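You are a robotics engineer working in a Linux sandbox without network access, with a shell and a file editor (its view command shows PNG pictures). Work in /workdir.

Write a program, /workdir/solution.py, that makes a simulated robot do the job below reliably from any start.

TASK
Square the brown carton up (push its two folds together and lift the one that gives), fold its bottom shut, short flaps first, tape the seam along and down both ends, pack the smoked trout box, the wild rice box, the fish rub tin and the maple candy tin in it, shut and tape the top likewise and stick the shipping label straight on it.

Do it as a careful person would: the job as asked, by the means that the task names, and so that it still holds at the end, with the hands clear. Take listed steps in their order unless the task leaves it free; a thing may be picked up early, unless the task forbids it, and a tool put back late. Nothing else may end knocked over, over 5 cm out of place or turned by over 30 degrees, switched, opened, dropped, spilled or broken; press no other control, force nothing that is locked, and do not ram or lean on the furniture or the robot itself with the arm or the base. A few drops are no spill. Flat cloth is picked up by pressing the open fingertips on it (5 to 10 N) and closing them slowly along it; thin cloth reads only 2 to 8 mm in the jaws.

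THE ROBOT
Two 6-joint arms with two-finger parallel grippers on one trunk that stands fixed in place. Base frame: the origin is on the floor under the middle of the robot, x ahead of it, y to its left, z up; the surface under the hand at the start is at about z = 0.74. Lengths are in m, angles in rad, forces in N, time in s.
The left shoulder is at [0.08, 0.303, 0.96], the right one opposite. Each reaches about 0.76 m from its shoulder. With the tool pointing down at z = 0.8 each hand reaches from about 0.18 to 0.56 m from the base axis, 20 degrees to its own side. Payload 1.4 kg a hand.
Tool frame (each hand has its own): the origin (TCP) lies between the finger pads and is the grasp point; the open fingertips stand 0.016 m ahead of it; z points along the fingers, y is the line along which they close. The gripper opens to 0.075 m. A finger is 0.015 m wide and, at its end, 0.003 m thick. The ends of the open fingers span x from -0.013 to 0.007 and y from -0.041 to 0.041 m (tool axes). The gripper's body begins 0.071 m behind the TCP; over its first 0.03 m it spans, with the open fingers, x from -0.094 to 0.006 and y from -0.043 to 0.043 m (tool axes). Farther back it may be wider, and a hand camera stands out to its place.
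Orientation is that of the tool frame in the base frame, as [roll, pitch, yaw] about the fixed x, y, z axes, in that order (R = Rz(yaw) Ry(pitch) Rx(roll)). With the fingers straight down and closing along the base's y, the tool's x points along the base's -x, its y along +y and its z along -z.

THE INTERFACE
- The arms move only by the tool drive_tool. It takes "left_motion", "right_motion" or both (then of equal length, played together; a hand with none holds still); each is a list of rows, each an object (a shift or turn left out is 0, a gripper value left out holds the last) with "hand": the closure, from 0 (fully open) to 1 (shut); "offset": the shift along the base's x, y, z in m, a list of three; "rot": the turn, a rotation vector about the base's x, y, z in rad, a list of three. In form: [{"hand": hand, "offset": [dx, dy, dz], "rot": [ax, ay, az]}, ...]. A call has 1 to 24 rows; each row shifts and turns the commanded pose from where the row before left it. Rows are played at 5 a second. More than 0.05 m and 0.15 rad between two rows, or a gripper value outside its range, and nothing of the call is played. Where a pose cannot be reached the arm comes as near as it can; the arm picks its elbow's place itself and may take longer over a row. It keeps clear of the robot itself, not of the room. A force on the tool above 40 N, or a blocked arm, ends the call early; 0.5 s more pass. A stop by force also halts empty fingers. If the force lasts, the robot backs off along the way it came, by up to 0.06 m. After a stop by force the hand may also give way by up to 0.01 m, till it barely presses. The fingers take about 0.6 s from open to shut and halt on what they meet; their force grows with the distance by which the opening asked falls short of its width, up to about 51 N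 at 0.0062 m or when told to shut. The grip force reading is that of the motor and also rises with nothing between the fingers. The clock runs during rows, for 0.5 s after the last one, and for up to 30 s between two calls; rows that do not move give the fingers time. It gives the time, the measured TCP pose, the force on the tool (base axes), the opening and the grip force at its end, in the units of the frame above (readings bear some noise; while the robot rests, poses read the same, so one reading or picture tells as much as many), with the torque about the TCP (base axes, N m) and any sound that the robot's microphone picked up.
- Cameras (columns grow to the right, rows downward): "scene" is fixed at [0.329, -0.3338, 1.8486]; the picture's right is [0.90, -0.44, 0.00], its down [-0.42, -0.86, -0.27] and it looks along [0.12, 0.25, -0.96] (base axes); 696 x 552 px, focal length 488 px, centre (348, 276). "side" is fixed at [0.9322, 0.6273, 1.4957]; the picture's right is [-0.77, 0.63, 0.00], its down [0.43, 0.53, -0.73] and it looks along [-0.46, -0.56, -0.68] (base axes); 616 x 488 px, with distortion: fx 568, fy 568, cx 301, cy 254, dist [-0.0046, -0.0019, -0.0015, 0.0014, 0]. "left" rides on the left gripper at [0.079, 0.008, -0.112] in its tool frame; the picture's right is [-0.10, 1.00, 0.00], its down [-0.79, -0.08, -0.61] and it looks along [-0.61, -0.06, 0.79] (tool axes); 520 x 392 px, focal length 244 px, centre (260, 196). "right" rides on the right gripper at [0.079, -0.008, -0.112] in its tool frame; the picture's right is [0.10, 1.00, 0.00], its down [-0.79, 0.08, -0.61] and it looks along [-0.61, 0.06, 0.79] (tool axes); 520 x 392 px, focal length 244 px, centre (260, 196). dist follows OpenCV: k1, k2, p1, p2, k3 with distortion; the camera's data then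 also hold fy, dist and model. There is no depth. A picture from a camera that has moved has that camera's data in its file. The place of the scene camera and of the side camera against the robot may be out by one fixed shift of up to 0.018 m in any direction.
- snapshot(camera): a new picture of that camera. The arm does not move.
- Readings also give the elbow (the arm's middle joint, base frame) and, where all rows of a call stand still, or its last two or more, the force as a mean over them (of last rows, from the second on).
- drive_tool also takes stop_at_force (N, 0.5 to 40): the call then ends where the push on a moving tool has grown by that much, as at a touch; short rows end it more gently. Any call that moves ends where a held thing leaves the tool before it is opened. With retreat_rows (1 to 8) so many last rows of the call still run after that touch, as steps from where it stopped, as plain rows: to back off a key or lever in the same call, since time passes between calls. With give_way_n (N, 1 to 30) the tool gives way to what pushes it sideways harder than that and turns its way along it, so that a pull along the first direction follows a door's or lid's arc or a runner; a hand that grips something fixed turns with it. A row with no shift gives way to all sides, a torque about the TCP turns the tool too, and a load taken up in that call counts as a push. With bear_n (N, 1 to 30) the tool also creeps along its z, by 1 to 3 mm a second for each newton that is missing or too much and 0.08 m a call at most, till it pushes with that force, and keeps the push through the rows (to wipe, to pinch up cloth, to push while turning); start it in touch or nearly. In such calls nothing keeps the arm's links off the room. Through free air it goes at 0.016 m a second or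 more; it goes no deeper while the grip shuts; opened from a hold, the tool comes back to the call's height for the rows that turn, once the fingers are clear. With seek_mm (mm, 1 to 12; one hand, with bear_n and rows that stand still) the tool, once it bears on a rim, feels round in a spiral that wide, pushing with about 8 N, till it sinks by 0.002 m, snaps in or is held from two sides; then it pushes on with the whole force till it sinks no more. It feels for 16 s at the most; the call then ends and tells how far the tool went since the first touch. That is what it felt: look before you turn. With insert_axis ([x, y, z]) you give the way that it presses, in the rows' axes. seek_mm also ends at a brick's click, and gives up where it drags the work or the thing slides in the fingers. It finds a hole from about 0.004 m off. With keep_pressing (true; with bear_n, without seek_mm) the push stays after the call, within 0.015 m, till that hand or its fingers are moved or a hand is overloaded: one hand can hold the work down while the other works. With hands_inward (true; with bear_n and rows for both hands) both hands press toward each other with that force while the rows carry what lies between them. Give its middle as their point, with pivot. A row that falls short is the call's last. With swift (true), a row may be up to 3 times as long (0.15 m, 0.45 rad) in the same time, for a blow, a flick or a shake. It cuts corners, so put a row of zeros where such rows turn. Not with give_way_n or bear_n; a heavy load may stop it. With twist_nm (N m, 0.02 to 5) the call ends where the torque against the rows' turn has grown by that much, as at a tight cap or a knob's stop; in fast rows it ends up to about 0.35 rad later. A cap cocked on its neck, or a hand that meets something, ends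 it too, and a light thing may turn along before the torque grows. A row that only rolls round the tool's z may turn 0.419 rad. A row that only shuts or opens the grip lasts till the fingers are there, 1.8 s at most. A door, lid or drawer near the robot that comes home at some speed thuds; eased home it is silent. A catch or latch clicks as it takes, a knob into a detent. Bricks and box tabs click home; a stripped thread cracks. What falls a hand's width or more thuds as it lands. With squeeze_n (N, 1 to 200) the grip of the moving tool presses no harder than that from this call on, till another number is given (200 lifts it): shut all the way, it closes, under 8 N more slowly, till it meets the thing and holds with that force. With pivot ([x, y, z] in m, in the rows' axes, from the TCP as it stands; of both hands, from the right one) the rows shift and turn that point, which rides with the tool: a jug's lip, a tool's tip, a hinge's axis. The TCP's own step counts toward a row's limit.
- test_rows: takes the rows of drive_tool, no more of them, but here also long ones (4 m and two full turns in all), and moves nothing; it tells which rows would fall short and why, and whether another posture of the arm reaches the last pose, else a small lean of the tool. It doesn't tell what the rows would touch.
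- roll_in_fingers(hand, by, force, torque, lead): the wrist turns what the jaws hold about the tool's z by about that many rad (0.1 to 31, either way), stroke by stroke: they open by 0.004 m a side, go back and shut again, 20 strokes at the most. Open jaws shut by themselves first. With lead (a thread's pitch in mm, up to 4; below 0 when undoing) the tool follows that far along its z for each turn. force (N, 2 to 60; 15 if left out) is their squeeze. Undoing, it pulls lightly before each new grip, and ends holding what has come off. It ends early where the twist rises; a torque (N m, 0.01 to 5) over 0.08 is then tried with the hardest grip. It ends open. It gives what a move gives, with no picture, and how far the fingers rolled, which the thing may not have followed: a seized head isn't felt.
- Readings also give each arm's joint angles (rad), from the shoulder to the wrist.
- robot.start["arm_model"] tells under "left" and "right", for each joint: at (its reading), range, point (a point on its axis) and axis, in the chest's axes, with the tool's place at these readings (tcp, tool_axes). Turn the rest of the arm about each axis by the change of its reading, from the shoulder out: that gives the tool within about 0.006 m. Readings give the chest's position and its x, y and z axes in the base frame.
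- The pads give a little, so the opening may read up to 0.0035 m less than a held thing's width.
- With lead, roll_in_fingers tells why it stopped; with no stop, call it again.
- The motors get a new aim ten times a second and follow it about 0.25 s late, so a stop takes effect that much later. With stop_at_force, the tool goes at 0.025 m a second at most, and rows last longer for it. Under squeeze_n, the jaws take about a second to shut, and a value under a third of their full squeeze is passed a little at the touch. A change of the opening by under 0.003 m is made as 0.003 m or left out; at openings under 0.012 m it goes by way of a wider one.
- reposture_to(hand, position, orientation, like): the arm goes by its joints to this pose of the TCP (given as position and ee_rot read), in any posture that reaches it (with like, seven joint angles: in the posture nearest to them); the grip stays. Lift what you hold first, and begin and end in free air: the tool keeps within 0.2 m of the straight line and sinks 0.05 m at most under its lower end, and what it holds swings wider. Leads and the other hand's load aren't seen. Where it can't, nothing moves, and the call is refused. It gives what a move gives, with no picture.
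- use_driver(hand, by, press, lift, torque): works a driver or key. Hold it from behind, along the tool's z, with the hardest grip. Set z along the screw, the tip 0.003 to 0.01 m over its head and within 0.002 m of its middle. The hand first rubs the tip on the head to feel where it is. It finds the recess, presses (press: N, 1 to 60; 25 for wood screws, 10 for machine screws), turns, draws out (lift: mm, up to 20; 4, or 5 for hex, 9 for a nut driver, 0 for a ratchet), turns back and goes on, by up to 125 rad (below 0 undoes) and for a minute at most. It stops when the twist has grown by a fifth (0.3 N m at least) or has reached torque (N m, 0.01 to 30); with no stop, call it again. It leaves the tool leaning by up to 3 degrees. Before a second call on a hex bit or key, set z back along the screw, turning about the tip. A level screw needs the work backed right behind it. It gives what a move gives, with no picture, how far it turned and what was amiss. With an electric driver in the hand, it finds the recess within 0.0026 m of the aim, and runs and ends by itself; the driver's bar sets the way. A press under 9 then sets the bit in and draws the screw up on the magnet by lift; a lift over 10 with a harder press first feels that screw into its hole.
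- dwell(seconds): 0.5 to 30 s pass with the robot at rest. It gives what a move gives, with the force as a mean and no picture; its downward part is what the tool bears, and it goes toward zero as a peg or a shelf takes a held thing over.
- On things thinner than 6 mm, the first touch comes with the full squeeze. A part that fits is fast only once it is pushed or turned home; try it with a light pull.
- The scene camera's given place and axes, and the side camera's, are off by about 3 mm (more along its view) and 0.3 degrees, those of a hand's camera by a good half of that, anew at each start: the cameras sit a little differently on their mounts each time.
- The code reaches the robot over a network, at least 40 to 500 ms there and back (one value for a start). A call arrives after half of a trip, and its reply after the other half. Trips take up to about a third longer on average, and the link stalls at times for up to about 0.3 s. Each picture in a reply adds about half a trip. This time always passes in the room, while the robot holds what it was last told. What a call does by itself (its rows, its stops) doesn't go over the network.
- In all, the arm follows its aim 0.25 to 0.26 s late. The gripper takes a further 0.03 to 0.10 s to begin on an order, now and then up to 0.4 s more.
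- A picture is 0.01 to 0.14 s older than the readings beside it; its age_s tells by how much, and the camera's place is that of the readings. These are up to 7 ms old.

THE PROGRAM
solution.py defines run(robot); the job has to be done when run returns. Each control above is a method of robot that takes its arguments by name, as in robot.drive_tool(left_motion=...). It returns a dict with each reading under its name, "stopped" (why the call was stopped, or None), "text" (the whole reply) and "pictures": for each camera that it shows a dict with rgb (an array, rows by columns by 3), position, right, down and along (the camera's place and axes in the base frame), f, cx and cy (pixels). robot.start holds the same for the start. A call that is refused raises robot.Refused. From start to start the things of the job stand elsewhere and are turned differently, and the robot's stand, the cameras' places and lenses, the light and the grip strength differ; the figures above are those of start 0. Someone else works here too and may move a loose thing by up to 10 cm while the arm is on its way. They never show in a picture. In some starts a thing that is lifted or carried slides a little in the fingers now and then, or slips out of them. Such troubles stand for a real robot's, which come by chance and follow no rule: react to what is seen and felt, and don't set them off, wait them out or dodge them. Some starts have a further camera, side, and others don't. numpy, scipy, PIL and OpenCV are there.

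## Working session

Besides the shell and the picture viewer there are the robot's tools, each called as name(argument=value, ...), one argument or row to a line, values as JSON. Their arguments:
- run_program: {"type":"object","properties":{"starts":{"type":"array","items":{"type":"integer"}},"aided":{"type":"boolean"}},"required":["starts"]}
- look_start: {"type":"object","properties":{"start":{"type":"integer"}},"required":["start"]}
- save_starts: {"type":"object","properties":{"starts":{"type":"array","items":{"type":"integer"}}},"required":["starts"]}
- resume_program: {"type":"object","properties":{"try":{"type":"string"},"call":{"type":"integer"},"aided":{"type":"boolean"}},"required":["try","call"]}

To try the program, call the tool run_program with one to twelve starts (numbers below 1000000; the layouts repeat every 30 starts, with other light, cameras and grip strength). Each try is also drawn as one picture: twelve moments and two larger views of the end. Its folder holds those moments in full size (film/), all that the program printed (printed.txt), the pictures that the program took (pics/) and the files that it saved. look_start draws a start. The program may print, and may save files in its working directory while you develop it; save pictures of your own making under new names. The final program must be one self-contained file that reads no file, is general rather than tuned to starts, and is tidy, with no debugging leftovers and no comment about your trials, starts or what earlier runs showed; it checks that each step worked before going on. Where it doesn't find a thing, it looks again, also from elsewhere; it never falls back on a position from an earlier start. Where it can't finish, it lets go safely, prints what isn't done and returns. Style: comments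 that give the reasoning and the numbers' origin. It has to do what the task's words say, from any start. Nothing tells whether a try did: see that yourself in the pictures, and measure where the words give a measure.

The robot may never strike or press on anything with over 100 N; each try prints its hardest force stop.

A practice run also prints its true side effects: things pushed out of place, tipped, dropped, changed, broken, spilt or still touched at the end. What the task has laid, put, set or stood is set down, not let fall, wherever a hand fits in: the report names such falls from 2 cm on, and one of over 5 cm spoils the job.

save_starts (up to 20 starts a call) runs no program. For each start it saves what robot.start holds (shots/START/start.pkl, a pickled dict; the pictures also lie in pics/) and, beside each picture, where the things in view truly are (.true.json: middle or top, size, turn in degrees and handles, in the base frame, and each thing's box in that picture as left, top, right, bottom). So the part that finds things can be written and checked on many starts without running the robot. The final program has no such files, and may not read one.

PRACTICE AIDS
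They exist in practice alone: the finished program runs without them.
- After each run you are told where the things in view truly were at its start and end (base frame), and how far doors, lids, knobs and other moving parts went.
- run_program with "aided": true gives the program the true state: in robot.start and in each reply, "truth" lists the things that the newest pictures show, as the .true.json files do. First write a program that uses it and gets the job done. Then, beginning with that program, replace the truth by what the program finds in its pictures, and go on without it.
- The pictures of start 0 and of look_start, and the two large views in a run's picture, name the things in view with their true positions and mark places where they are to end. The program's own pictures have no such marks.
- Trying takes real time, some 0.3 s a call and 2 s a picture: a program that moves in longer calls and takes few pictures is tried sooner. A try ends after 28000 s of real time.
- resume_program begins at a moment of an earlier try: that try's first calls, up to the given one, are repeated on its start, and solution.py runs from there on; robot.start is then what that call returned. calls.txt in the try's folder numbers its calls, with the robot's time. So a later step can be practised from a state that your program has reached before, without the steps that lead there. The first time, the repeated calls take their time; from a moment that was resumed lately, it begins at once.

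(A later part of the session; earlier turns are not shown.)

run_program(
  starts=[2,8,19,21],
  aided=true,
)

```text
start 2: the program ran to its end; ended at 493 s after 246 calls; force stops 0; side effects: post carton left bottom is still touched; post carton front bottom is still touched; picture: runs/082_start2/film.png
truly, at the start (base frame, m): brown carton middle [0.442, -0.006, 0.742], turned -77.0 degrees; smoked trout box middle [0.325, 0.241, 0.754], turned 119.0 degrees; brown carton inside top [0.399, -0.016, 0.823], turned -77.0 degrees; wild rice box middle [0.462, 0.411, 0.758], turned 36.0 degrees; fish rub tin middle [0.47, 0.194, 0.759], turned 95.0 degrees; maple candy tin middle [0.607, 0.275, 0.759], turned 88.0 degrees; shipping label middle [0.552, -0.555, 0.815], turned -110.0 degrees; blue tape gun middle [0.405, -0.379, 0.769], turned 1.0 degrees; label feeder middle [0.577, -0.564, 0.777], turned -110.0 degrees; brown carton right bottom flap middle [0.4, -0.211, 0.745], turned to -0.0 degrees (shut 90.0, open 0.0); brown carton back bottom flap middle [0.39, -0.182, 0.751], turned to 0.0 degrees (shut 90.0, open 0.0); brown carton right wall middle [0.486, -0.191, 0.745], turned to 2.0 degrees (shut 90.0, open 0.0); brown carton back wall middle [0.479, -0.161, 0.751], turned to 178.0 degrees (shut 90.0, open 0.0)
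truly, at the end (base frame, m): brown carton middle [0.424, -0.116, 0.871], turned -100.0 degrees; smoked trout box middle [0.333, 0.359, 0.754], turned 150.0 degrees; brown carton inside top [0.504, -0.13, 0.916], turned -100.0 degrees; wild rice box middle [0.462, 0.411, 0.758], turned 36.0 degrees; fish rub tin middle [0.362, 0.458, 0.759], turned 95.0 degrees; maple candy tin middle [0.526, 0.34, 0.759], turned 89.0 degrees; shipping label middle [0.552, -0.555, 0.815], turned -110.0 degrees; brown carton left bottom flap middle [0.517, -0.059, 0.906], turned to 106.7 degrees (shut 90.0, open 0.0); brown carton front bottom flap middle [0.429, -0.117, 0.962], turned to 6.6 degrees (shut 90.0, open 0.0); brown carton left wall middle [0.524, -0.02, 0.871], turned to 89.8 degrees (shut 90.0, open 0.0); brown carton left top flap middle [0.524, -0.02, 0.784], turned to 0.0 degrees (shut 90.0, open 0.0); brown carton front top flap middle [0.423, -0.116, 0.78], turned to -1.2 degrees (shut 90.0, open 0.0); brown carton right bottom flap middle [0.492, -0.201, 0.914], turned to 95.3 degrees (shut 90.0, open 0.0); brown carton back bottom flap middle [0.589, -0.145, 0.963], turned to -5.7 degrees (shut 90.0, open 0.0); blue tape gun middle [0.304, -0.342, 0.769], turned -80.0 degrees; brown carton back wall middle [0.585, -0.145, 0.871], turned to 90.2 degrees (shut 90.0, open 0.0)
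truly, parts that move: brown carton right bottom flap turns from 90 (shut) to 0 (open) degrees: -0 at the start, -0.1 to 156.8 on the way, 95.3 at the end; brown carton back bottom flap turns from 90 (shut) to 0 (open) degrees: 0 at the start, -19.8 to 2.5 on the way, -5.7 at the end; brown carton right wall turns from 90 (shut) to 0 (open) degrees: 2 at the start, 2 to 92 on the way, 89.8 at the end; brown carton back wall turns from 90 (shut) to 0 (open) degrees: 178 at the start, 45 to 178 on the way, 90.2 at the end; brown carton left bottom flap turns from 90 (shut) to 0 (open) degrees: 0 at the start, -5.4 to 129.1 on the way, 106.7 at the end; brown carton left wall turns from 90 (shut) to 0 (open) degrees: 2 at the start, 2 to 135 on the way, 89.8 at the end; brown carton left top flap turns from 90 (shut) to 0 (open) degrees: 0 at the start, 0 to 0 on the way, 0 at the end; brown carton front top flap turns from 90 (shut) to 0 (open) degrees: 0 at the start, -1.2 to 0.8 on the way, -1.2 at the end
244 FAILED the tape gun could not be taken @tape_bottom:1651 tape_seam:1636 take_gun:1115

start 8: the program ran to its end; ended at 389 s after 209 calls; force stops 0; side effects: post carton right bottom is still touched; post carton front bottom is still touched; post carton left bottom is still touched; picture: runs/082_start8/film.png
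truly, at the start (base frame, m): brown carton middle [0.382, -0.035, 0.742], turned -119.0 degrees; smoked trout box middle [0.355, 0.341, 0.754], turned 151.0 degrees; brown carton inside top [0.342, -0.014, 0.824], turned -119.0 degrees; wild rice box middle [0.301, 0.182, 0.758], turned 172.0 degrees; fish rub tin middle [0.456, 0.207, 0.759], turned -176.0 degrees; maple candy tin middle [0.538, 0.138, 0.759], turned 142.0 degrees; shipping label middle [0.325, -0.566, 0.815], turned -110.0 degrees; brown carton back wall middle [0.304, -0.175, 0.751], turned to 178.0 degrees (shut 90.0, open 0.0); brown carton back top flap middle [0.384, -0.219, 0.751], turned to 0.1 degrees (shut 90.0, open 0.0); brown carton right wall middle [0.289, -0.201, 0.744], turned to 2.0 degrees (shut 90.0, open 0.0); brown carton back bottom flap middle [0.224, -0.13, 0.751], turned to 0.0 degrees (shut 90.0, open 0.0); brown carton front top flap middle [0.461, -0.079, 0.742], turned to 0.0 degrees (shut 90.0, open 0.0); brown carton left wall middle [0.396, -0.009, 0.749], turned to 2.0 degrees (shut 90.0, open 0.0); brown carton left top flap middle [0.473, -0.051, 0.749], turned to 0.0 degrees (shut 90.0, open 0.0); blue tape gun middle [0.424, -0.328, 0.769], turned -6.0 degrees; brown carton left bottom flap middle [0.32, 0.034, 0.749], turned to 0.0 degrees (shut 90.0, open 0.0)
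truly, at the end (base frame, m): brown carton middle [0.46, -0.105, 0.904], turned -120.0 degrees; smoked trout box middle [0.355, 0.341, 0.754], turned 151.0 degrees; brown carton inside top [0.523, -0.162, 0.942], turned -120.0 degrees; wild rice box middle [0.432, 0.428, 0.758], turned 179.0 degrees; fish rub tin middle [0.504, 0.339, 0.759], turned -173.0 degrees; maple candy tin middle [0.301, 0.459, 0.759], turned 91.0 degrees; shipping label middle [0.325, -0.566, 0.815], turned -110.0 degrees; brown carton front bottom flap middle [0.437, -0.136, 0.986], turned to -11.6 degrees (shut 90.0, open 0.0); brown carton back wall middle [0.609, -0.173, 0.904], turned to 84.8 degrees (shut 90.0, open 0.0); brown carton front top flap middle [0.475, -0.07, 0.821], turned to -1.3 degrees (shut 90.0, open 0.0); brown carton right wall middle [0.484, -0.227, 0.857], turned to 95.1 degrees (shut 90.0, open 0.0); brown carton right bottom flap middle [0.483, -0.229, 0.936], turned to 51.4 degrees (shut 90.0, open 0.0); brown carton left bottom flap middle [0.57, -0.084, 1.031], turned to -2.5 degrees (shut 90.0, open 0.0); brown carton left wall middle [0.585, -0.051, 0.951], turned to 95.1 degrees (shut 90.0, open 0.0); brown carton right top flap middle [0.499, -0.193, 0.778], turned to 0.0 degrees (shut 90.0, open 0.0); brown carton back top flap middle [0.624, -0.137, 0.822], turned to 1.5 degrees (shut 90.0, open 0.0)
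truly, parts that move: brown carton back wall turns from 90 (shut) to 0 (open) degrees: 178 at the start, 45 to 178 on the way, 84.8 at the end; brown carton back top flap turns from 90 (shut) to 0 (open) degrees: 0.1 at the start, -0.6 to 1.8 on the way, 1.5 at the end; brown carton right wall turns from 90 (shut) to 0 (open) degrees: 2 at the start, 2 to 135 on the way, 95.1 at the end; brown carton back bottom flap turns from 90 (shut) to 0 (open) degrees: 0 at the start, -19.4 to 3.3 on the way, -5.7 at the end; brown carton front top flap turns from 90 (shut) to 0 (open) degrees: 0 at the start, -1.4 to 1.7 on the way, -1.3 at the end; brown carton left wall turns from 90 (shut) to 0 (open) degrees: 2 at the start, 2 to 135 on the way, 95.1 at the end; brown carton left top flap turns from 90 (shut) to 0 (open) degrees: 0 at the start, 0 to 0.4 on the way, 0.3 at the end; brown carton left bottom flap turns from 90 (shut) to 0 (open) degrees: 0 at the start, -7.7 to 11.5 on the way, -2.5 at the end
207 FAILED an arm stopped (stopped in row 2 (left hand): the arm was blocked (hand on something outside); the commanded pose is now the measured one) @shut_bottom:1647 fold_shut:1554 fold_long_flaps:1530

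start 19: the program ran to its end; ended at 438 s after 186 calls; force stops 0; side effects: post gun on the floor; post carton back bottom is still touched; post carton back top is still touched; picture: runs/082_start19/film.png
truly, at the start (base frame, m): brown carton middle [0.298, 0.118, 0.742], turned -74.0 degrees; smoked trout box middle [0.236, 0.407, 0.754], turned -85.0 degrees; brown carton inside top [0.256, 0.105, 0.823], turned -74.0 degrees; wild rice box middle [0.359, 0.424, 0.758], turned 171.0 degrees; fish rub tin middle [0.401, 0.308, 0.759], turned -86.0 degrees; maple candy tin middle [0.502, 0.335, 0.759], turned -58.0 degrees; shipping label middle [0.459, -0.416, 0.815], turned -112.0 degrees; brown carton back bottom flap middle [0.256, -0.061, 0.751], turned to 0.0 degrees (shut 90.0, open 0.0); brown carton back wall middle [0.343, -0.036, 0.751], turned to 178.0 degrees (shut 90.0, open 0.0); brown carton front bottom flap middle [0.211, 0.092, 0.742], turned to 0.0 degrees (shut 90.0, open 0.0); brown carton left bottom flap middle [0.206, 0.122, 0.748], turned to 0.0 degrees (shut 90.0, open 0.0); brown carton left wall middle [0.29, 0.147, 0.748], turned to 2.0 degrees (shut 90.0, open 0.0); brown carton back top flap middle [0.431, -0.01, 0.751], turned to 0.0 degrees (shut 90.0, open 0.0); brown carton front top flap middle [0.386, 0.144, 0.742], turned to 0.0 degrees (shut 90.0, open 0.0); brown carton left top flap middle [0.374, 0.171, 0.748], turned to 0.0 degrees (shut 90.0, open 0.0); blue tape gun middle [0.369, -0.238, 0.769], turned -6.0 degrees
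truly, at the end (base frame, m): brown carton middle [0.319, -0.47, 0.931], turned 105.0 degrees; smoked trout box middle [0.236, 0.407, 0.754], turned -85.0 degrees; wild rice box middle [0.359, 0.424, 0.758], turned 171.0 degrees; fish rub tin middle [0.485, 0.427, 0.759], turned -85.0 degrees; maple candy tin middle [0.502, 0.335, 0.759], turned -58.0 degrees; shipping label middle [0.459, -0.416, 0.815], turned -112.0 degrees; brown carton back bottom flap middle [0.166, -0.566, 0.973], turned to 3.0 degrees (shut 90.0, open 0.0); brown carton back wall middle [0.158, -0.496, 0.914], turned to 89.7 degrees (shut 90.0, open 0.0); brown carton right bottom flap middle [0.228, -0.489, 1.044], turned to 30.5 degrees (shut 90.0, open 0.0); brown carton front bottom flap middle [0.325, -0.54, 0.989], turned to -1.2 degrees (shut 90.0, open 0.0); brown carton right wall middle [0.219, -0.414, 1.008], turned to 90.3 degrees (shut 90.0, open 0.0); brown carton left wall middle [0.258, -0.553, 0.837], turned to 90.3 degrees (shut 90.0, open 0.0); brown carton back top flap middle [0.161, -0.426, 0.857], turned to 12.0 degrees (shut 90.0, open 0.0); brown carton right top flap middle [0.214, -0.347, 0.951], turned to 1.3 degrees (shut 90.0, open 0.0); brown carton left top flap middle [0.252, -0.486, 0.782], turned to 1.4 degrees (shut 90.0, open 0.0); leaflet middle [0.661, -0.01, 0.873], turned -90.0 degrees
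truly, parts that move: brown carton back bottom flap turns from 90 (shut) to 0 (open) degrees: 0 at the start, -17.8 to 4.3 on the way, 3 at the end; brown carton back wall turns from 90 (shut) to 0 (open) degrees: 178 at the start, 45 to 178 on the way, 89.7 at the end; brown carton front bottom flap turns from 90 (shut) to 0 (open) degrees: 0 at the start, -11.8 to 0.2 on the way, -1.2 at the end; brown carton left bottom flap turns from 90 (shut) to 0 (open) degrees: 0 at the start, -7.6 to 93.4 on the way, 54.3 at the end; brown carton left wall turns from 90 (shut) to 0 (open) degrees: 2 at the start, 2 to 135 on the way, 90.3 at the end; brown carton back top flap turns from 90 (shut) to 0 (open) degrees: 0 at the start, -0.3 to 18.2 on the way, 12 at the end; brown carton front top flap turns from 90 (shut) to 0 (open) degrees: 0 at the start, -9 to 8.8 on the way, -1.1 at the end; brown carton left top flap turns from 90 (shut) to 0 (open) degrees: 0 at the start, 0 to 1.5 on the way, 1.4 at the end
184 FAILED the shut carton is not to be seen @tape_bottom:1651 tape_seam:1633 see_shut:1567

start 21: the program ran to its end; ended at 476 s after 253 calls; force stops 0; side effects: post gun is still touched; picture: runs/082_start21/film.png
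truly, at the start (base frame, m): brown carton middle [0.421, 0.097, 0.742], turned 12.0 degrees; smoked trout box middle [0.334, 0.402, 0.754], turned -85.0 degrees; brown carton inside top [0.431, 0.054, 0.823], turned 12.0 degrees; wild rice box middle [0.565, 0.547, 0.758], turned -126.0 degrees; fish rub tin middle [0.673, 0.361, 0.759], turned -155.0 degrees; maple candy tin middle [0.482, 0.426, 0.759], turned 100.0 degrees; shipping label middle [0.437, -0.432, 0.815], turned -69.0 degrees; brown carton left bottom flap middle [0.411, 0.005, 0.748], turned to 0.0 degrees (shut 90.0, open 0.0); brown carton left wall middle [0.392, 0.091, 0.748], turned to 2.0 degrees (shut 90.0, open 0.0); brown carton front bottom flap middle [0.441, 0.008, 0.742], turned to 0.0 degrees (shut 90.0, open 0.0); brown carton left top flap middle [0.373, 0.176, 0.748], turned to 0.0 degrees (shut 90.0, open 0.0); brown carton front top flap middle [0.402, 0.186, 0.742], turned to 0.0 degrees (shut 90.0, open 0.0); blue tape gun middle [0.527, -0.189, 0.769], turned 24.0 degrees; brown carton back top flap middle [0.558, 0.22, 0.751], turned to 0.0 degrees (shut 90.0, open 0.0); brown carton right top flap middle [0.588, 0.223, 0.745], turned to -0.0 degrees (shut 90.0, open 0.0); brown carton back bottom flap middle [0.597, 0.042, 0.751], turned to 0.0 degrees (shut 90.0, open 0.0)
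truly, at the end (base frame, m): brown carton middle [0.471, 0.062, 0.871], turned -71.0 degrees; smoked trout box middle [0.334, 0.402, 0.754], turned -85.0 degrees; wild rice box middle [0.423, 0.521, 0.758], turned -180.0 degrees; fish rub tin middle [0.435, 0.341, 0.759], turned -156.0 degrees; maple candy tin middle [0.482, 0.426, 0.759], turned 100.0 degrees; shipping label middle [0.437, -0.432, 0.815], turned -69.0 degrees; blue tape gun middle [0.533, 0.125, 1.019], turned -94.0 degrees; brown carton left bottom flap middle [0.524, 0.154, 0.929], turned to 75.3 degrees (shut 90.0, open 0.0); brown carton back bottom flap middle [0.631, 0.111, 0.963], turned to -4.6 degrees (shut 90.0, open 0.0); brown carton front bottom flap middle [0.47, 0.061, 0.963], turned to -1.4 degrees (shut 90.0, open 0.0); brown carton left wall middle [0.513, 0.191, 0.871], turned to 87.6 degrees (shut 90.0, open 0.0); brown carton right bottom flap middle [0.575, 0.019, 0.914], turned to 95.9 degrees (shut 90.0, open 0.0); brown carton back wall middle [0.628, 0.11, 0.871], turned to 92.4 degrees (shut 90.0, open 0.0); brown carton right wall middle [0.586, -0.02, 0.871], turned to 87.6 degrees (shut 90.0, open 0.0); brown carton left top flap middle [0.513, 0.191, 0.784], turned to -0.0 degrees (shut 90.0, open 0.0); brown carton back top flap middle [0.627, 0.109, 0.78], turned to 1.3 degrees (shut 90.0, open 0.0)
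truly, parts that move: brown carton left bottom flap turns from 90 (shut) to 0 (open) degrees: 0 at the start, -6 to 125.7 on the way, 75.3 at the end; brown carton left wall turns from 90 (shut) to 0 (open) degrees: 2 at the start, 2 to 135 on the way, 87.6 at the end; brown carton front bottom flap turns from 90 (shut) to 0 (open) degrees: 0 at the start, -4.6 to 5.9 on the way, -1.4 at the end; brown carton left top flap turns from 90 (shut) to 0 (open) degrees: 0 at the start, 0 to 0 on the way, -0 at the end; brown carton front top flap turns from 90 (shut) to 0 (open) degrees: 0 at the start, -1.7 to 4.1 on the way, 3.3 at the end; brown carton back top flap turns from 90 (shut) to 0 (open) degrees: 0 at the start, 0 to 2.4 on the way, 1.3 at the end; brown carton right top flap turns from 90 (shut) to 0 (open) degrees: -0 at the start, -0.1 to -0 on the way, 0 at the end; brown carton back bottom flap turns from 90 (shut) to 0 (open) degrees: 0 at the start, -18.6 to 3.6 on the way, -4.6 at the end
251 FAILED the tape was not cut @tape_bottom:1651 tape_seam:1639 lay_tape:1627
```

```bash
cd /workdir; a=$(grep -m1 "^== 2" runs/082_start2/log.txt | sed 's/.*call \([0-9]*\).*/\1/'); ./lg 82_2 $a 232 | grep -v still_th | sed 's/_flaps//; s/ t0//'
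```

```text
110 = spot_good 331,361 h148.9 smoke T 333,359,754 y150
110 = spot_good 460,414 h36.0 wild T 462,411,758 y36
110 = spot_good 360,461 h7.9 fish T 362,458,759 y95
110 = spot_good 524,341 h10.9 maple T 526,340,759 y89
== 2 square the carton up (call 110, 223 s)
111 = spot_flat 457,-85 h13.2 T 460,-84 h13
113 slide_flat:1242 L[1,0,1 r0] R[0,0,2 r0] 
114 slide_flat:1243 L[-1,-1,0 r0] R[-1,0,2 r1] 
116 slide_flat:1246 L[-2,0,1 r0] R[0,1,1 r0] 
117 slide_flat:1247 L[-2,-2,0 r1] R[3,-2,-1 r1] 
118 slide_flat:1248 L[-4,-1,-5 r1] R[-4,-2,-2 r1] 
119 slide_flat:1249 L[0,0,-3 r1] R[-1,-4,-4 r1] 
120 place_flat:1254 L[1,3,-3 r0] R[-1,2,1 r0] 
121 = spot_flat 421,17 h0.0 T 425,18 h0
122 open_folds:1294 L[0,2,-1 r0] R[1,-1,1 r0 w15.0] 
123 open_folds:1295 L[0,1,-1 r0] R[0,-1,1 r0 w15.0] 
125 open_folds:1301 L[1,2,2 r0] R[-2,1,0 r1 w14.6] 
126 open_folds:1306 L[1,3,1 r0] R[-2,2,-1 r1 w14.5] 
127 open_folds:1306 L[1,2,1 r1] R[1,3,3 r1 w13.9] 
128 open_folds:1306 L[1,2,0 r1] R[2,3,7 r1 w13.6] 
129 open_folds:1306 L[1,2,1 r0] R[3,3,3 r2 w14.5] 
130 open_folds:1306 L[1,2,2 r0] R[4,11,7 r3 w14.6] 
131 open_folds:1306 L[1,2,2 r0] R[0,15,8 r4 w14.8] 
132 open_folds:1313 L[1,2,2 r0] R[0,15,9 r4 w15.0] 
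133 open_folds:1313 L[1,2,2 r0] R[0,11,8 r3 w15.0] 
134 open_folds:1313 L[1,2,2 r0] R[2,2,4 r1 w14.8] 
135 open_folds:1314 R[-2,0,-2 r0 w15.0] 
136 open_folds:1315 L[0,-1,-3 r1] 
137 open_folds:1318 R[-3,1,-2 r0 w15.0] 
138 open_folds:1319 R[-1,-2,-2 r0 w15.0] 
139 open_folds:1321 R[0,-1,-2 r0 w15.0] 
140 see_lying:1327 L[0,0,-1 r1] R[1,1,0 r0 w15.0] 
141 = fit_carton (421,101 h-1.1 (80) 0.965) T 
== 3 stand it bottom up (call 141, 288 s)
142 = fit_carton (421,101 h-1.1 (80) 0.965) T 
144 stand_up:1359 R[-1,-2,-1 r0 w75.0] c 422,82,823 h-1.3 w84 
148 stand_up:1362 R[0,1,2 r0 w75.0] 
149 stand_up:1363 R[4,4,12 r2 w2.7] c 430,84,827 h-1.8 t4 w83 B[0 -0 0 -20] 
150 stand_up:1374 R[6,2,11 r3 w2.7] c 430,80,851 h-2.8 t17 w77 B[0 -0 0 -18] 
151 stand_up:1374 R[7,1,11 r2 w2.6] c 420,78,874 h-2.8 t34 w73 B[0 -0 0 -14] 
152 stand_up:1374 R[5,2,6 r2 w2.6] c 406,69,889 h-1.8 t53 w69 B[0 -0 0 -10] 
153 stand_up:1374 R[0,-1,-1 r0 w2.6] c 388,49,894 h-1.3 t68 w69 B[0 -0 0 -9] 
154 stand_up:1374 R[-1,-1,-3 r1 w2.6] c 368,28,891 h-0.5 t75 w69 B[0 -0 0 -9] 
155 stand_up:1374 R[4,0,1 r1 w2.6] c 372,29,889 h-0.5 t76 w72 B[0 -0 0 -7] 
156 stand_up:1374 R[-1,0,2 r1 w2.6] c 388,29,883 h0.0 t82 w72 B[0 -0 0 -2] 
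157 stand_up:1374 R[-5,1,3 r2 w2.6] c 405,29,874 h0.5 t88 w73 B[0 -0 0 2] 
158 stand_up:1374 R[-7,2,13 r2 w2.6] c 420,30,872 h0.3 t90 w74 B[0 -0 0 2] T[- 0 - 4] 
159 stand_up:1375 R[-9,3,15 r2 w37.6] c 420,30,871 h0.3 t90 w74 B[0 -0 0 -3] 
160 stand_up:1376 R[0,-1,-3 r0 w37.6] 
161 stand_up:1377 R[27,5,7 r8 w37.6] 
== 4 fold its bottom shut (call 161, 320 s)
162 carry_by:1441 R[1,-1,-2 r0 w37.6] 
163 = fit_carton (416,29 h-0.8 (3 -2.75 0.75 -0.5 -14.4) 0.891) T 
164 carry_by:1444 L[1,0,2 r0 w60.4] R[1,1,0 r0 w59.7] c 420,30,871 h0.3 t90 w74 B[0 -0 0 -3] 
165 carry_by:1445 L[1,1,-2 r0 w60.4] R[0,1,3 r0 w59.7] 
169 carry_by:1448 L[0,-2,0 r1 w60.4] R[0,0,1 r0 w59.7] 
170 carry_by:1449 L[0,0,0 r0 w2.6] R[1,-2,0 r1 w2.6] c 420,28,871 h0.8 t90 w89 B[0 1 0 -3] 
171 carry_by:1451 L[-2,2,-2 r1 w2.6] R[1,-2,-1 r0 w2.6] c 452,-104,874 h6.7 t91 w88 B[1 -0 0 -3] 
172 carry_by:1452 L[-1,2,1 r1 w2.6] R[2,-2,0 r0 w2.6] c 454,-103,872 h6.9 t90 w88 B[0 0 0 -3] 
175 fold_short:1478 L[1,3,0 r0 w2.6] R[-1,0,-4 r1 w54.9] c 455,-104,872 h6.7 t90 w88 B[-5 0 0 -3] 
177 fold_short:1479 R[5,-2,-1 r2 w54.6] c 460,-101,871 h7.9 t90 w88 B[-5 122 0 -6] 
178 fold_short:1480 R[-1,-1,2 r0 w74.8] c 460,-101,871 h7.9 t90 w88 B[-5 69 0 -6] 
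181 fold_short:1482 R[-2,4,-1 r1 w74.8] c 460,-101,871 h7.9 t90 w88 B[-5 124 0 -6] 
183 fold_short:1483 R[-1,0,-3 r0 w23.1] c 460,-100,871 h8.0 t90 w88 B[-5 156 0 -6] 
184 fold_short:1492 L[-1,5,-2 r1 w55.4] c 460,-100,871 h8.0 t90 w88 B[-1 156 0 -6] 
186 fold_short:1493 L[3,7,6 r1 w55.3] c 460,-100,871 h7.7 t90 w91 B[129 157 1 -6] 
187 fold_short:1494 L[-2,6,-4 r1 w35.5] c 460,-100,871 h7.7 t90 w91 B[75 157 1 -6] 
190 fold_short:1496 L[-3,4,1 r1 w35.5] c 460,-100,871 h7.7 t90 w91 B[103 157 2 -] 
191 fold_short:1497 R[-1,1,-4 r1 w70.2] c 460,-100,871 h7.7 t90 w91 B[103 96 2 -6] 
192 fold_long:1508 R[-1,0,1 r0 w55.3] c 461,-100,871 h7.7 t90 w91 B[103 96 2 -6] 
193 fold_long:1510 R[2,1,3 r0 w55.3] 
194 fold_long:1514 L[9,5,0 r3 w35.5] R[-24,7,-14 r7 w50.2] c 464,-100,871 h7.2 t90 w92 B[102 96 1 -6] 
195 fold_long:1514 L[21,7,1 r6 w35.5] R[-40,9,-21 r12 w50.2] c 469,-108,871 h1.0 t90 w92 B[101 95 -2 -6] 
196 fold_long:1514 L[20,7,2 r6 w35.5] R[-40,7,-21 r12 w50.0] c 460,-119,872 h-5.9 t90 w92 B[101 95 -5 -6] 
197 fold_long:1514 L[17,5,2 r5 w35.5] R[-34,-4,-28 r11 w50.2] c 452,-123,871 h-9.8 t90 w91 B[102 95 -3 -6] 
198 fold_long:1514 L[7,3,0 r2 w35.4] R[-18,-14,-33 r8 w50.2] c 454,-124,871 h-8.7 t90 w90 B[107 101 -2 -6] 
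199 fold_long:1515 R[-18,-14,-33 r8 w50.2] 
200 fold_long:1516 R[0,0,-3 r0 w50.2] c 454,-124,871 h-8.7 t90 w90 B[107 96 -2 -6] 
201 fold_long:1524 R[10,9,22 r5] c 484,-114,871 h0.5 t90 w88 B[107 96 -2 -6] T[- - -0 2] 
202 fold_long:1525 L[-1,5,-2 r1 w59.7] c 484,-114,871 h0.3 t90 w88 B[75 96 -1 -6] T[- 0 - 2] 
203 fold_long:1530 L[22,7,4 r6 w59.7] R[-21,4,-4 r5] c 484,-114,871 h0.3 t90 w88 B[75 96 -0 -6] 
204 fold_long:1530 L[34,11,3 r8 w59.7] R[-46,2,-25 r12] c 496,-122,871 h-6.4 t90 w88 B[75 101 0 -6] 
205 fold_long:1530 L[34,15,-1 r9 w59.7] R[-56,0,-31 r15] c 501,-125,871 h-9.8 t90 w89 B[75 105 2 -6] 
206 fold_long:1530 L[20,28,-29 r8 w59.7] R[-56,0,-33 r15] c 503,-125,871 h-10.3 t90 w89 B[75 106 2 -6] T[- - -0 2] 
207 fold_long:1530 L[2,35,-49 r10 w59.7] R[-46,1,-30 r12] c 503,-126,871 h-10.3 t90 w89 B[75 103 0 -6] 
208 fold_long:1530 L[-4,31,-36 r8 w59.7] R[-30,3,-24 r8] c 503,-126,871 h-10.3 t90 w89 B[75 96 1 -6] 
209 fold_long:1530 L[-2,24,-16 r5 w59.8] R[-10,4,-12 r3] c 503,-127,871 h-10.3 t90 w90 B[75 96 5 -6] 
210 fold_long:1532 L[-2,24,-16 r5 w59.8] 
211 fold_long:1540 L[-2,5,0 r1 w54.6] R[-1,2,-4 r1] c 504,-130,871 h-10.1 t90 w90 B[74 96 2 -6] 
212 fold_long:1543 R[-1,-1,-1 r0] 
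215 fold_long:1545 L[0,5,2 r1 w54.6] c 504,-130,871 h-9.8 t90 w90 B[104 95 6 -6] 
== 5 tape its bottom (call 215, 427 s)
216 tape_seam:1632 R[-1,0,1 r0] c 504,-130,871 h-9.8 t90 w90 B[104 95 6 -6] G - 
217 = fit_carton (543,-140 h-9.6 () 0.763) T c 504,-130,871 h-9.8 t90 w90 B[104 95 6 -6]
218 = spot_gun 267,-257 h-80.6 T -
220 take_gun:1101 R[-1,1,1 r1 w55.3] B[104 95 6 -6] G 271,-253,769 y-80 
222 take_gun:1114 R[0,1,1 r1 w55.3] 
224 take_gun:1096 R[-3,2,0 r1 w55.3] c 504,-130,871 h-10.0 t90 w90 B[105 95 6 -6] G - 
225 = spot_gun 267,-258 h-80.6 T -
227 take_gun:1101 R[1,0,1 r0 w55.3] B[105 95 7 -6] G 271,-253,769 y-80 
229 take_gun:1114 R[-2,0,-1 r1 w55.3] 
231 take_gun:1096 R[-1,1,0 r1 w55.3] c 504,-130,871 h-10.0 t90 w90 B[106 95 7 -6] G - 
232 = spot_gun 267,-257 h-80.6 T -
```

```bash
cd /workdir && grep -n "def longflaps" -A32 gn.py; sed -n 1,32p fl.py
```

```text
22:def longflaps(b,c,h):
23-    u=hv(h); m=hv(h+90)
24-    F=Flap(c,h,'far','right',0,50); N=Flap(c,h,'near','left',.05,50)
25-    def p(f,th,ln,w,r,N,up=0): 
26-        P,Q,g,_=f.push(th,ln,w=w,r=r,F=0,up=up); n=rot(f.axis,min(th+5,90)*D)@f.u
27-        return P,Q,g,n*N
28-    def far(*a):
29-        P,Q,g,N_=p(F,*a); s=-m*.3*(N_@u)
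30-        b.move(right=[(P,Q,g,N_+s)],left=[(None,None,None,-Z*4-(N_*V(1,1,0)+s)*.8)],step=.012); b.show(a[0]); tube(b)
31-    b.move(right=[F.push(-12,-30,F=0,up=.05)],step=.04); b.settle('right'); b.move(right=[F.push(-8,-30,F=0)]); b.show('far'); tube(b)
32-    for th,f in ((8,4),(15,7),(35,8),(60,8),(90,10)): far(th,np.interp(th,(0,30,80),(-30,-22,0)),.05,.065,f)
33-    b.move(right=[p(F,90,0,.05,.065,10)],hold=10)
34-    b.move(right=[p(F,70,0,.05,.065,4),p(F,50,0,.05,.065,0),p(F,50,-5,.05,.06,0,.025)],step=.015)
35-    nearflap(b,c,h)
36-def nearflap(b,c,h):
37-    u=hv(h); m=hv(h+90); N=Flap(c,h,'near','left',.04,45)
38-    def p(f,th,ln,w,r,N,up=0): 
39-        P,Q,g,_=f.push(th,ln,w=w,r=r,F=0,up=up); n=rot(f.axis,min(th+5,90)*D)@f.u
40-        return P,Q,g,n*N
41-    R=rot(m,-22*D)@down(h+90,45)
42-    def hook(x,z,F=O): return (tipat(c+u*x-m*.02+Z*z,R,V(0,0,.016)),R,1,F)
43-    b.move(right=[hook(.07,.06),hook(.115,.01),hook(.115,-.015),hook(.10,-.015)],step=.02); b.show('hook'); tube(b)
44-    b.move(left=[p(N,-6,5,.06,.062,0)],step=.015); b.show('up'); tube(b)
45-    for th,ln,f in ((8,8,4),(15,10,7),(25,14,9),(40,22,10),(55,25,10),(70,25,10),(88,25,10)):
46-        P,Q,g,N_=p(N,th,ln,.06,.062,f); s=-m*.3*(N_@u); H=(N_@u)*.85+.5
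47-        b.move(left=[(P,Q,g,N_+s)],right=[hook(.10,-.015,-u*H-s*.3-Z*.7*H)],step=.012); b.show(th); tube(b)
48-        if th==40: b.snap('side')
49-    b.move(left=[(None,None,None,None)],hold=10)
50-    R2=down(h-90,40)
51-    def press(z,F,w=.055): return (tipat(c+m*.065+Z*z,R2,V(.002,0,.016)),R2,1-w/.075,-Z*F)
52-    b.move(left=[p(N,70,25,.06,.062,4),p(N,50,20,.06,.062,0),p(N,50,20,.06,.062,0,.03),press(.075,0)],right=[hook(.10,-.015),hook(.10,-.015),hook(.115,0),hook(.09,.06)],step=.015); tube(b)
53-    b.move(right=[(V(.40,-.33,1.0),down(0,15),0)]); b.settle('left')
54-    for z,F in ((.04,0),(.025,8),(.012,14),(.003,18)): b.move(left=[press(z,F)],step=.01); b.show(z); tube(b)
from st import *
class Flap:
    def __init__(s,c,h,name,hand,t=0,pitch=20):
        """name: left/right (short), near/far (long); t: shift along the hinge towards the hand's own side"""
        s.hand=hand; s.h=h; sd=SIDE[hand]
        s.u=hv(h+{'left':-90,'right':90,'near':0,'far':180}[name]); short=name in SIDE
        s.m=c-s.u*(.11 if short else .0805)+(-Z*.003 if short else hv(h+90)*sd*t)
        s.R=down(h if short else h-90*sd,pitch); s.axis=np.cross(Z,s.u); s.M=.33 if short else .45
    def pinch(s,g,up=0,th=0,r=.063):
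        Q=rot(s.axis,th*D); return (s.m+Q@Z*r+Z*up,Q@s.R,g,O)
    def push(s,th,lean,w=.055,r=.058,F=None,up=0):
        Q=rot(s.axis,th*D); R=rot(s.axis,-lean*D)@s.R; n=Q@s.u
        tip=V(0,-np.sign(R[:,1]@s.u)*w/2,.016)
        if F is None: F=min(th,39)/39*s.M/r
        return (tipat(s.m+Q@Z*r-n*.003+Z*up,R,tip),R,1-w/.075,n*F)
def slean(th): return np.interp(th,(0,20,50,100,125),(5,10,20,20,10))
def clamp(f,z,w,out,F=0):
    """outer pad `out` outside the hinge, tips z above it"""
    R=down(f.h,10)
    return (tipat(f.m+f.u*(w/2-out)+Z*z-hv(f.h)*.018,R,V(0,0,.016)),R,1-w/.075,-Z*F)
def foldshort(b,f,dbg=False):
    hd=f.hand
    b.move(**{hd:[f.push(0,5,r=.062)]})
    path=((15,10,.062,1.5),(30,14,.062,2.5),(45,18,.062,3),(60,20,.062,3),(75,20,.062,3),(90,20,.06,3),(105,18,.058,3.5),(120,12,.056,4))
    b.move(**{hd:[f.push(t,ln,r=r,F=F) for t,ln,r,F in path]},step=.012,hold=8); tube(b)
    b.move(**{hd:[f.push(t,ln,r=.056,F=0) for t,ln in ((100,15),(80,15))]+[f.push(70,10,F=0,up=.03),clamp(f,.045,.075,.014)]},step=.02); b.settle(hd); tube(b)
    b.move(**{hd:[clamp(f,-.0415,.075,.014,3)]},step=.015); b.show('deep',[hd]); tube(b)
    b.move(**{hd:[clamp(f,-.0415,w,o,2) for w,o in ((.06,.011),(.045,.008),(.033,.005),(.0235,.003))]},step=.005); b.show('sq',[hd]); tube(b)
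def unclamp(b,f):
    b.move(**{f.hand:[clamp(f,-.04,.045,.008),clamp(f,-.035,.07,.014),clamp(f,.02,.07,.014),clamp(f,.10,.07,.014)]},step=.02)
def recal(b,f):
    """hinge from the pinch reading"""
```

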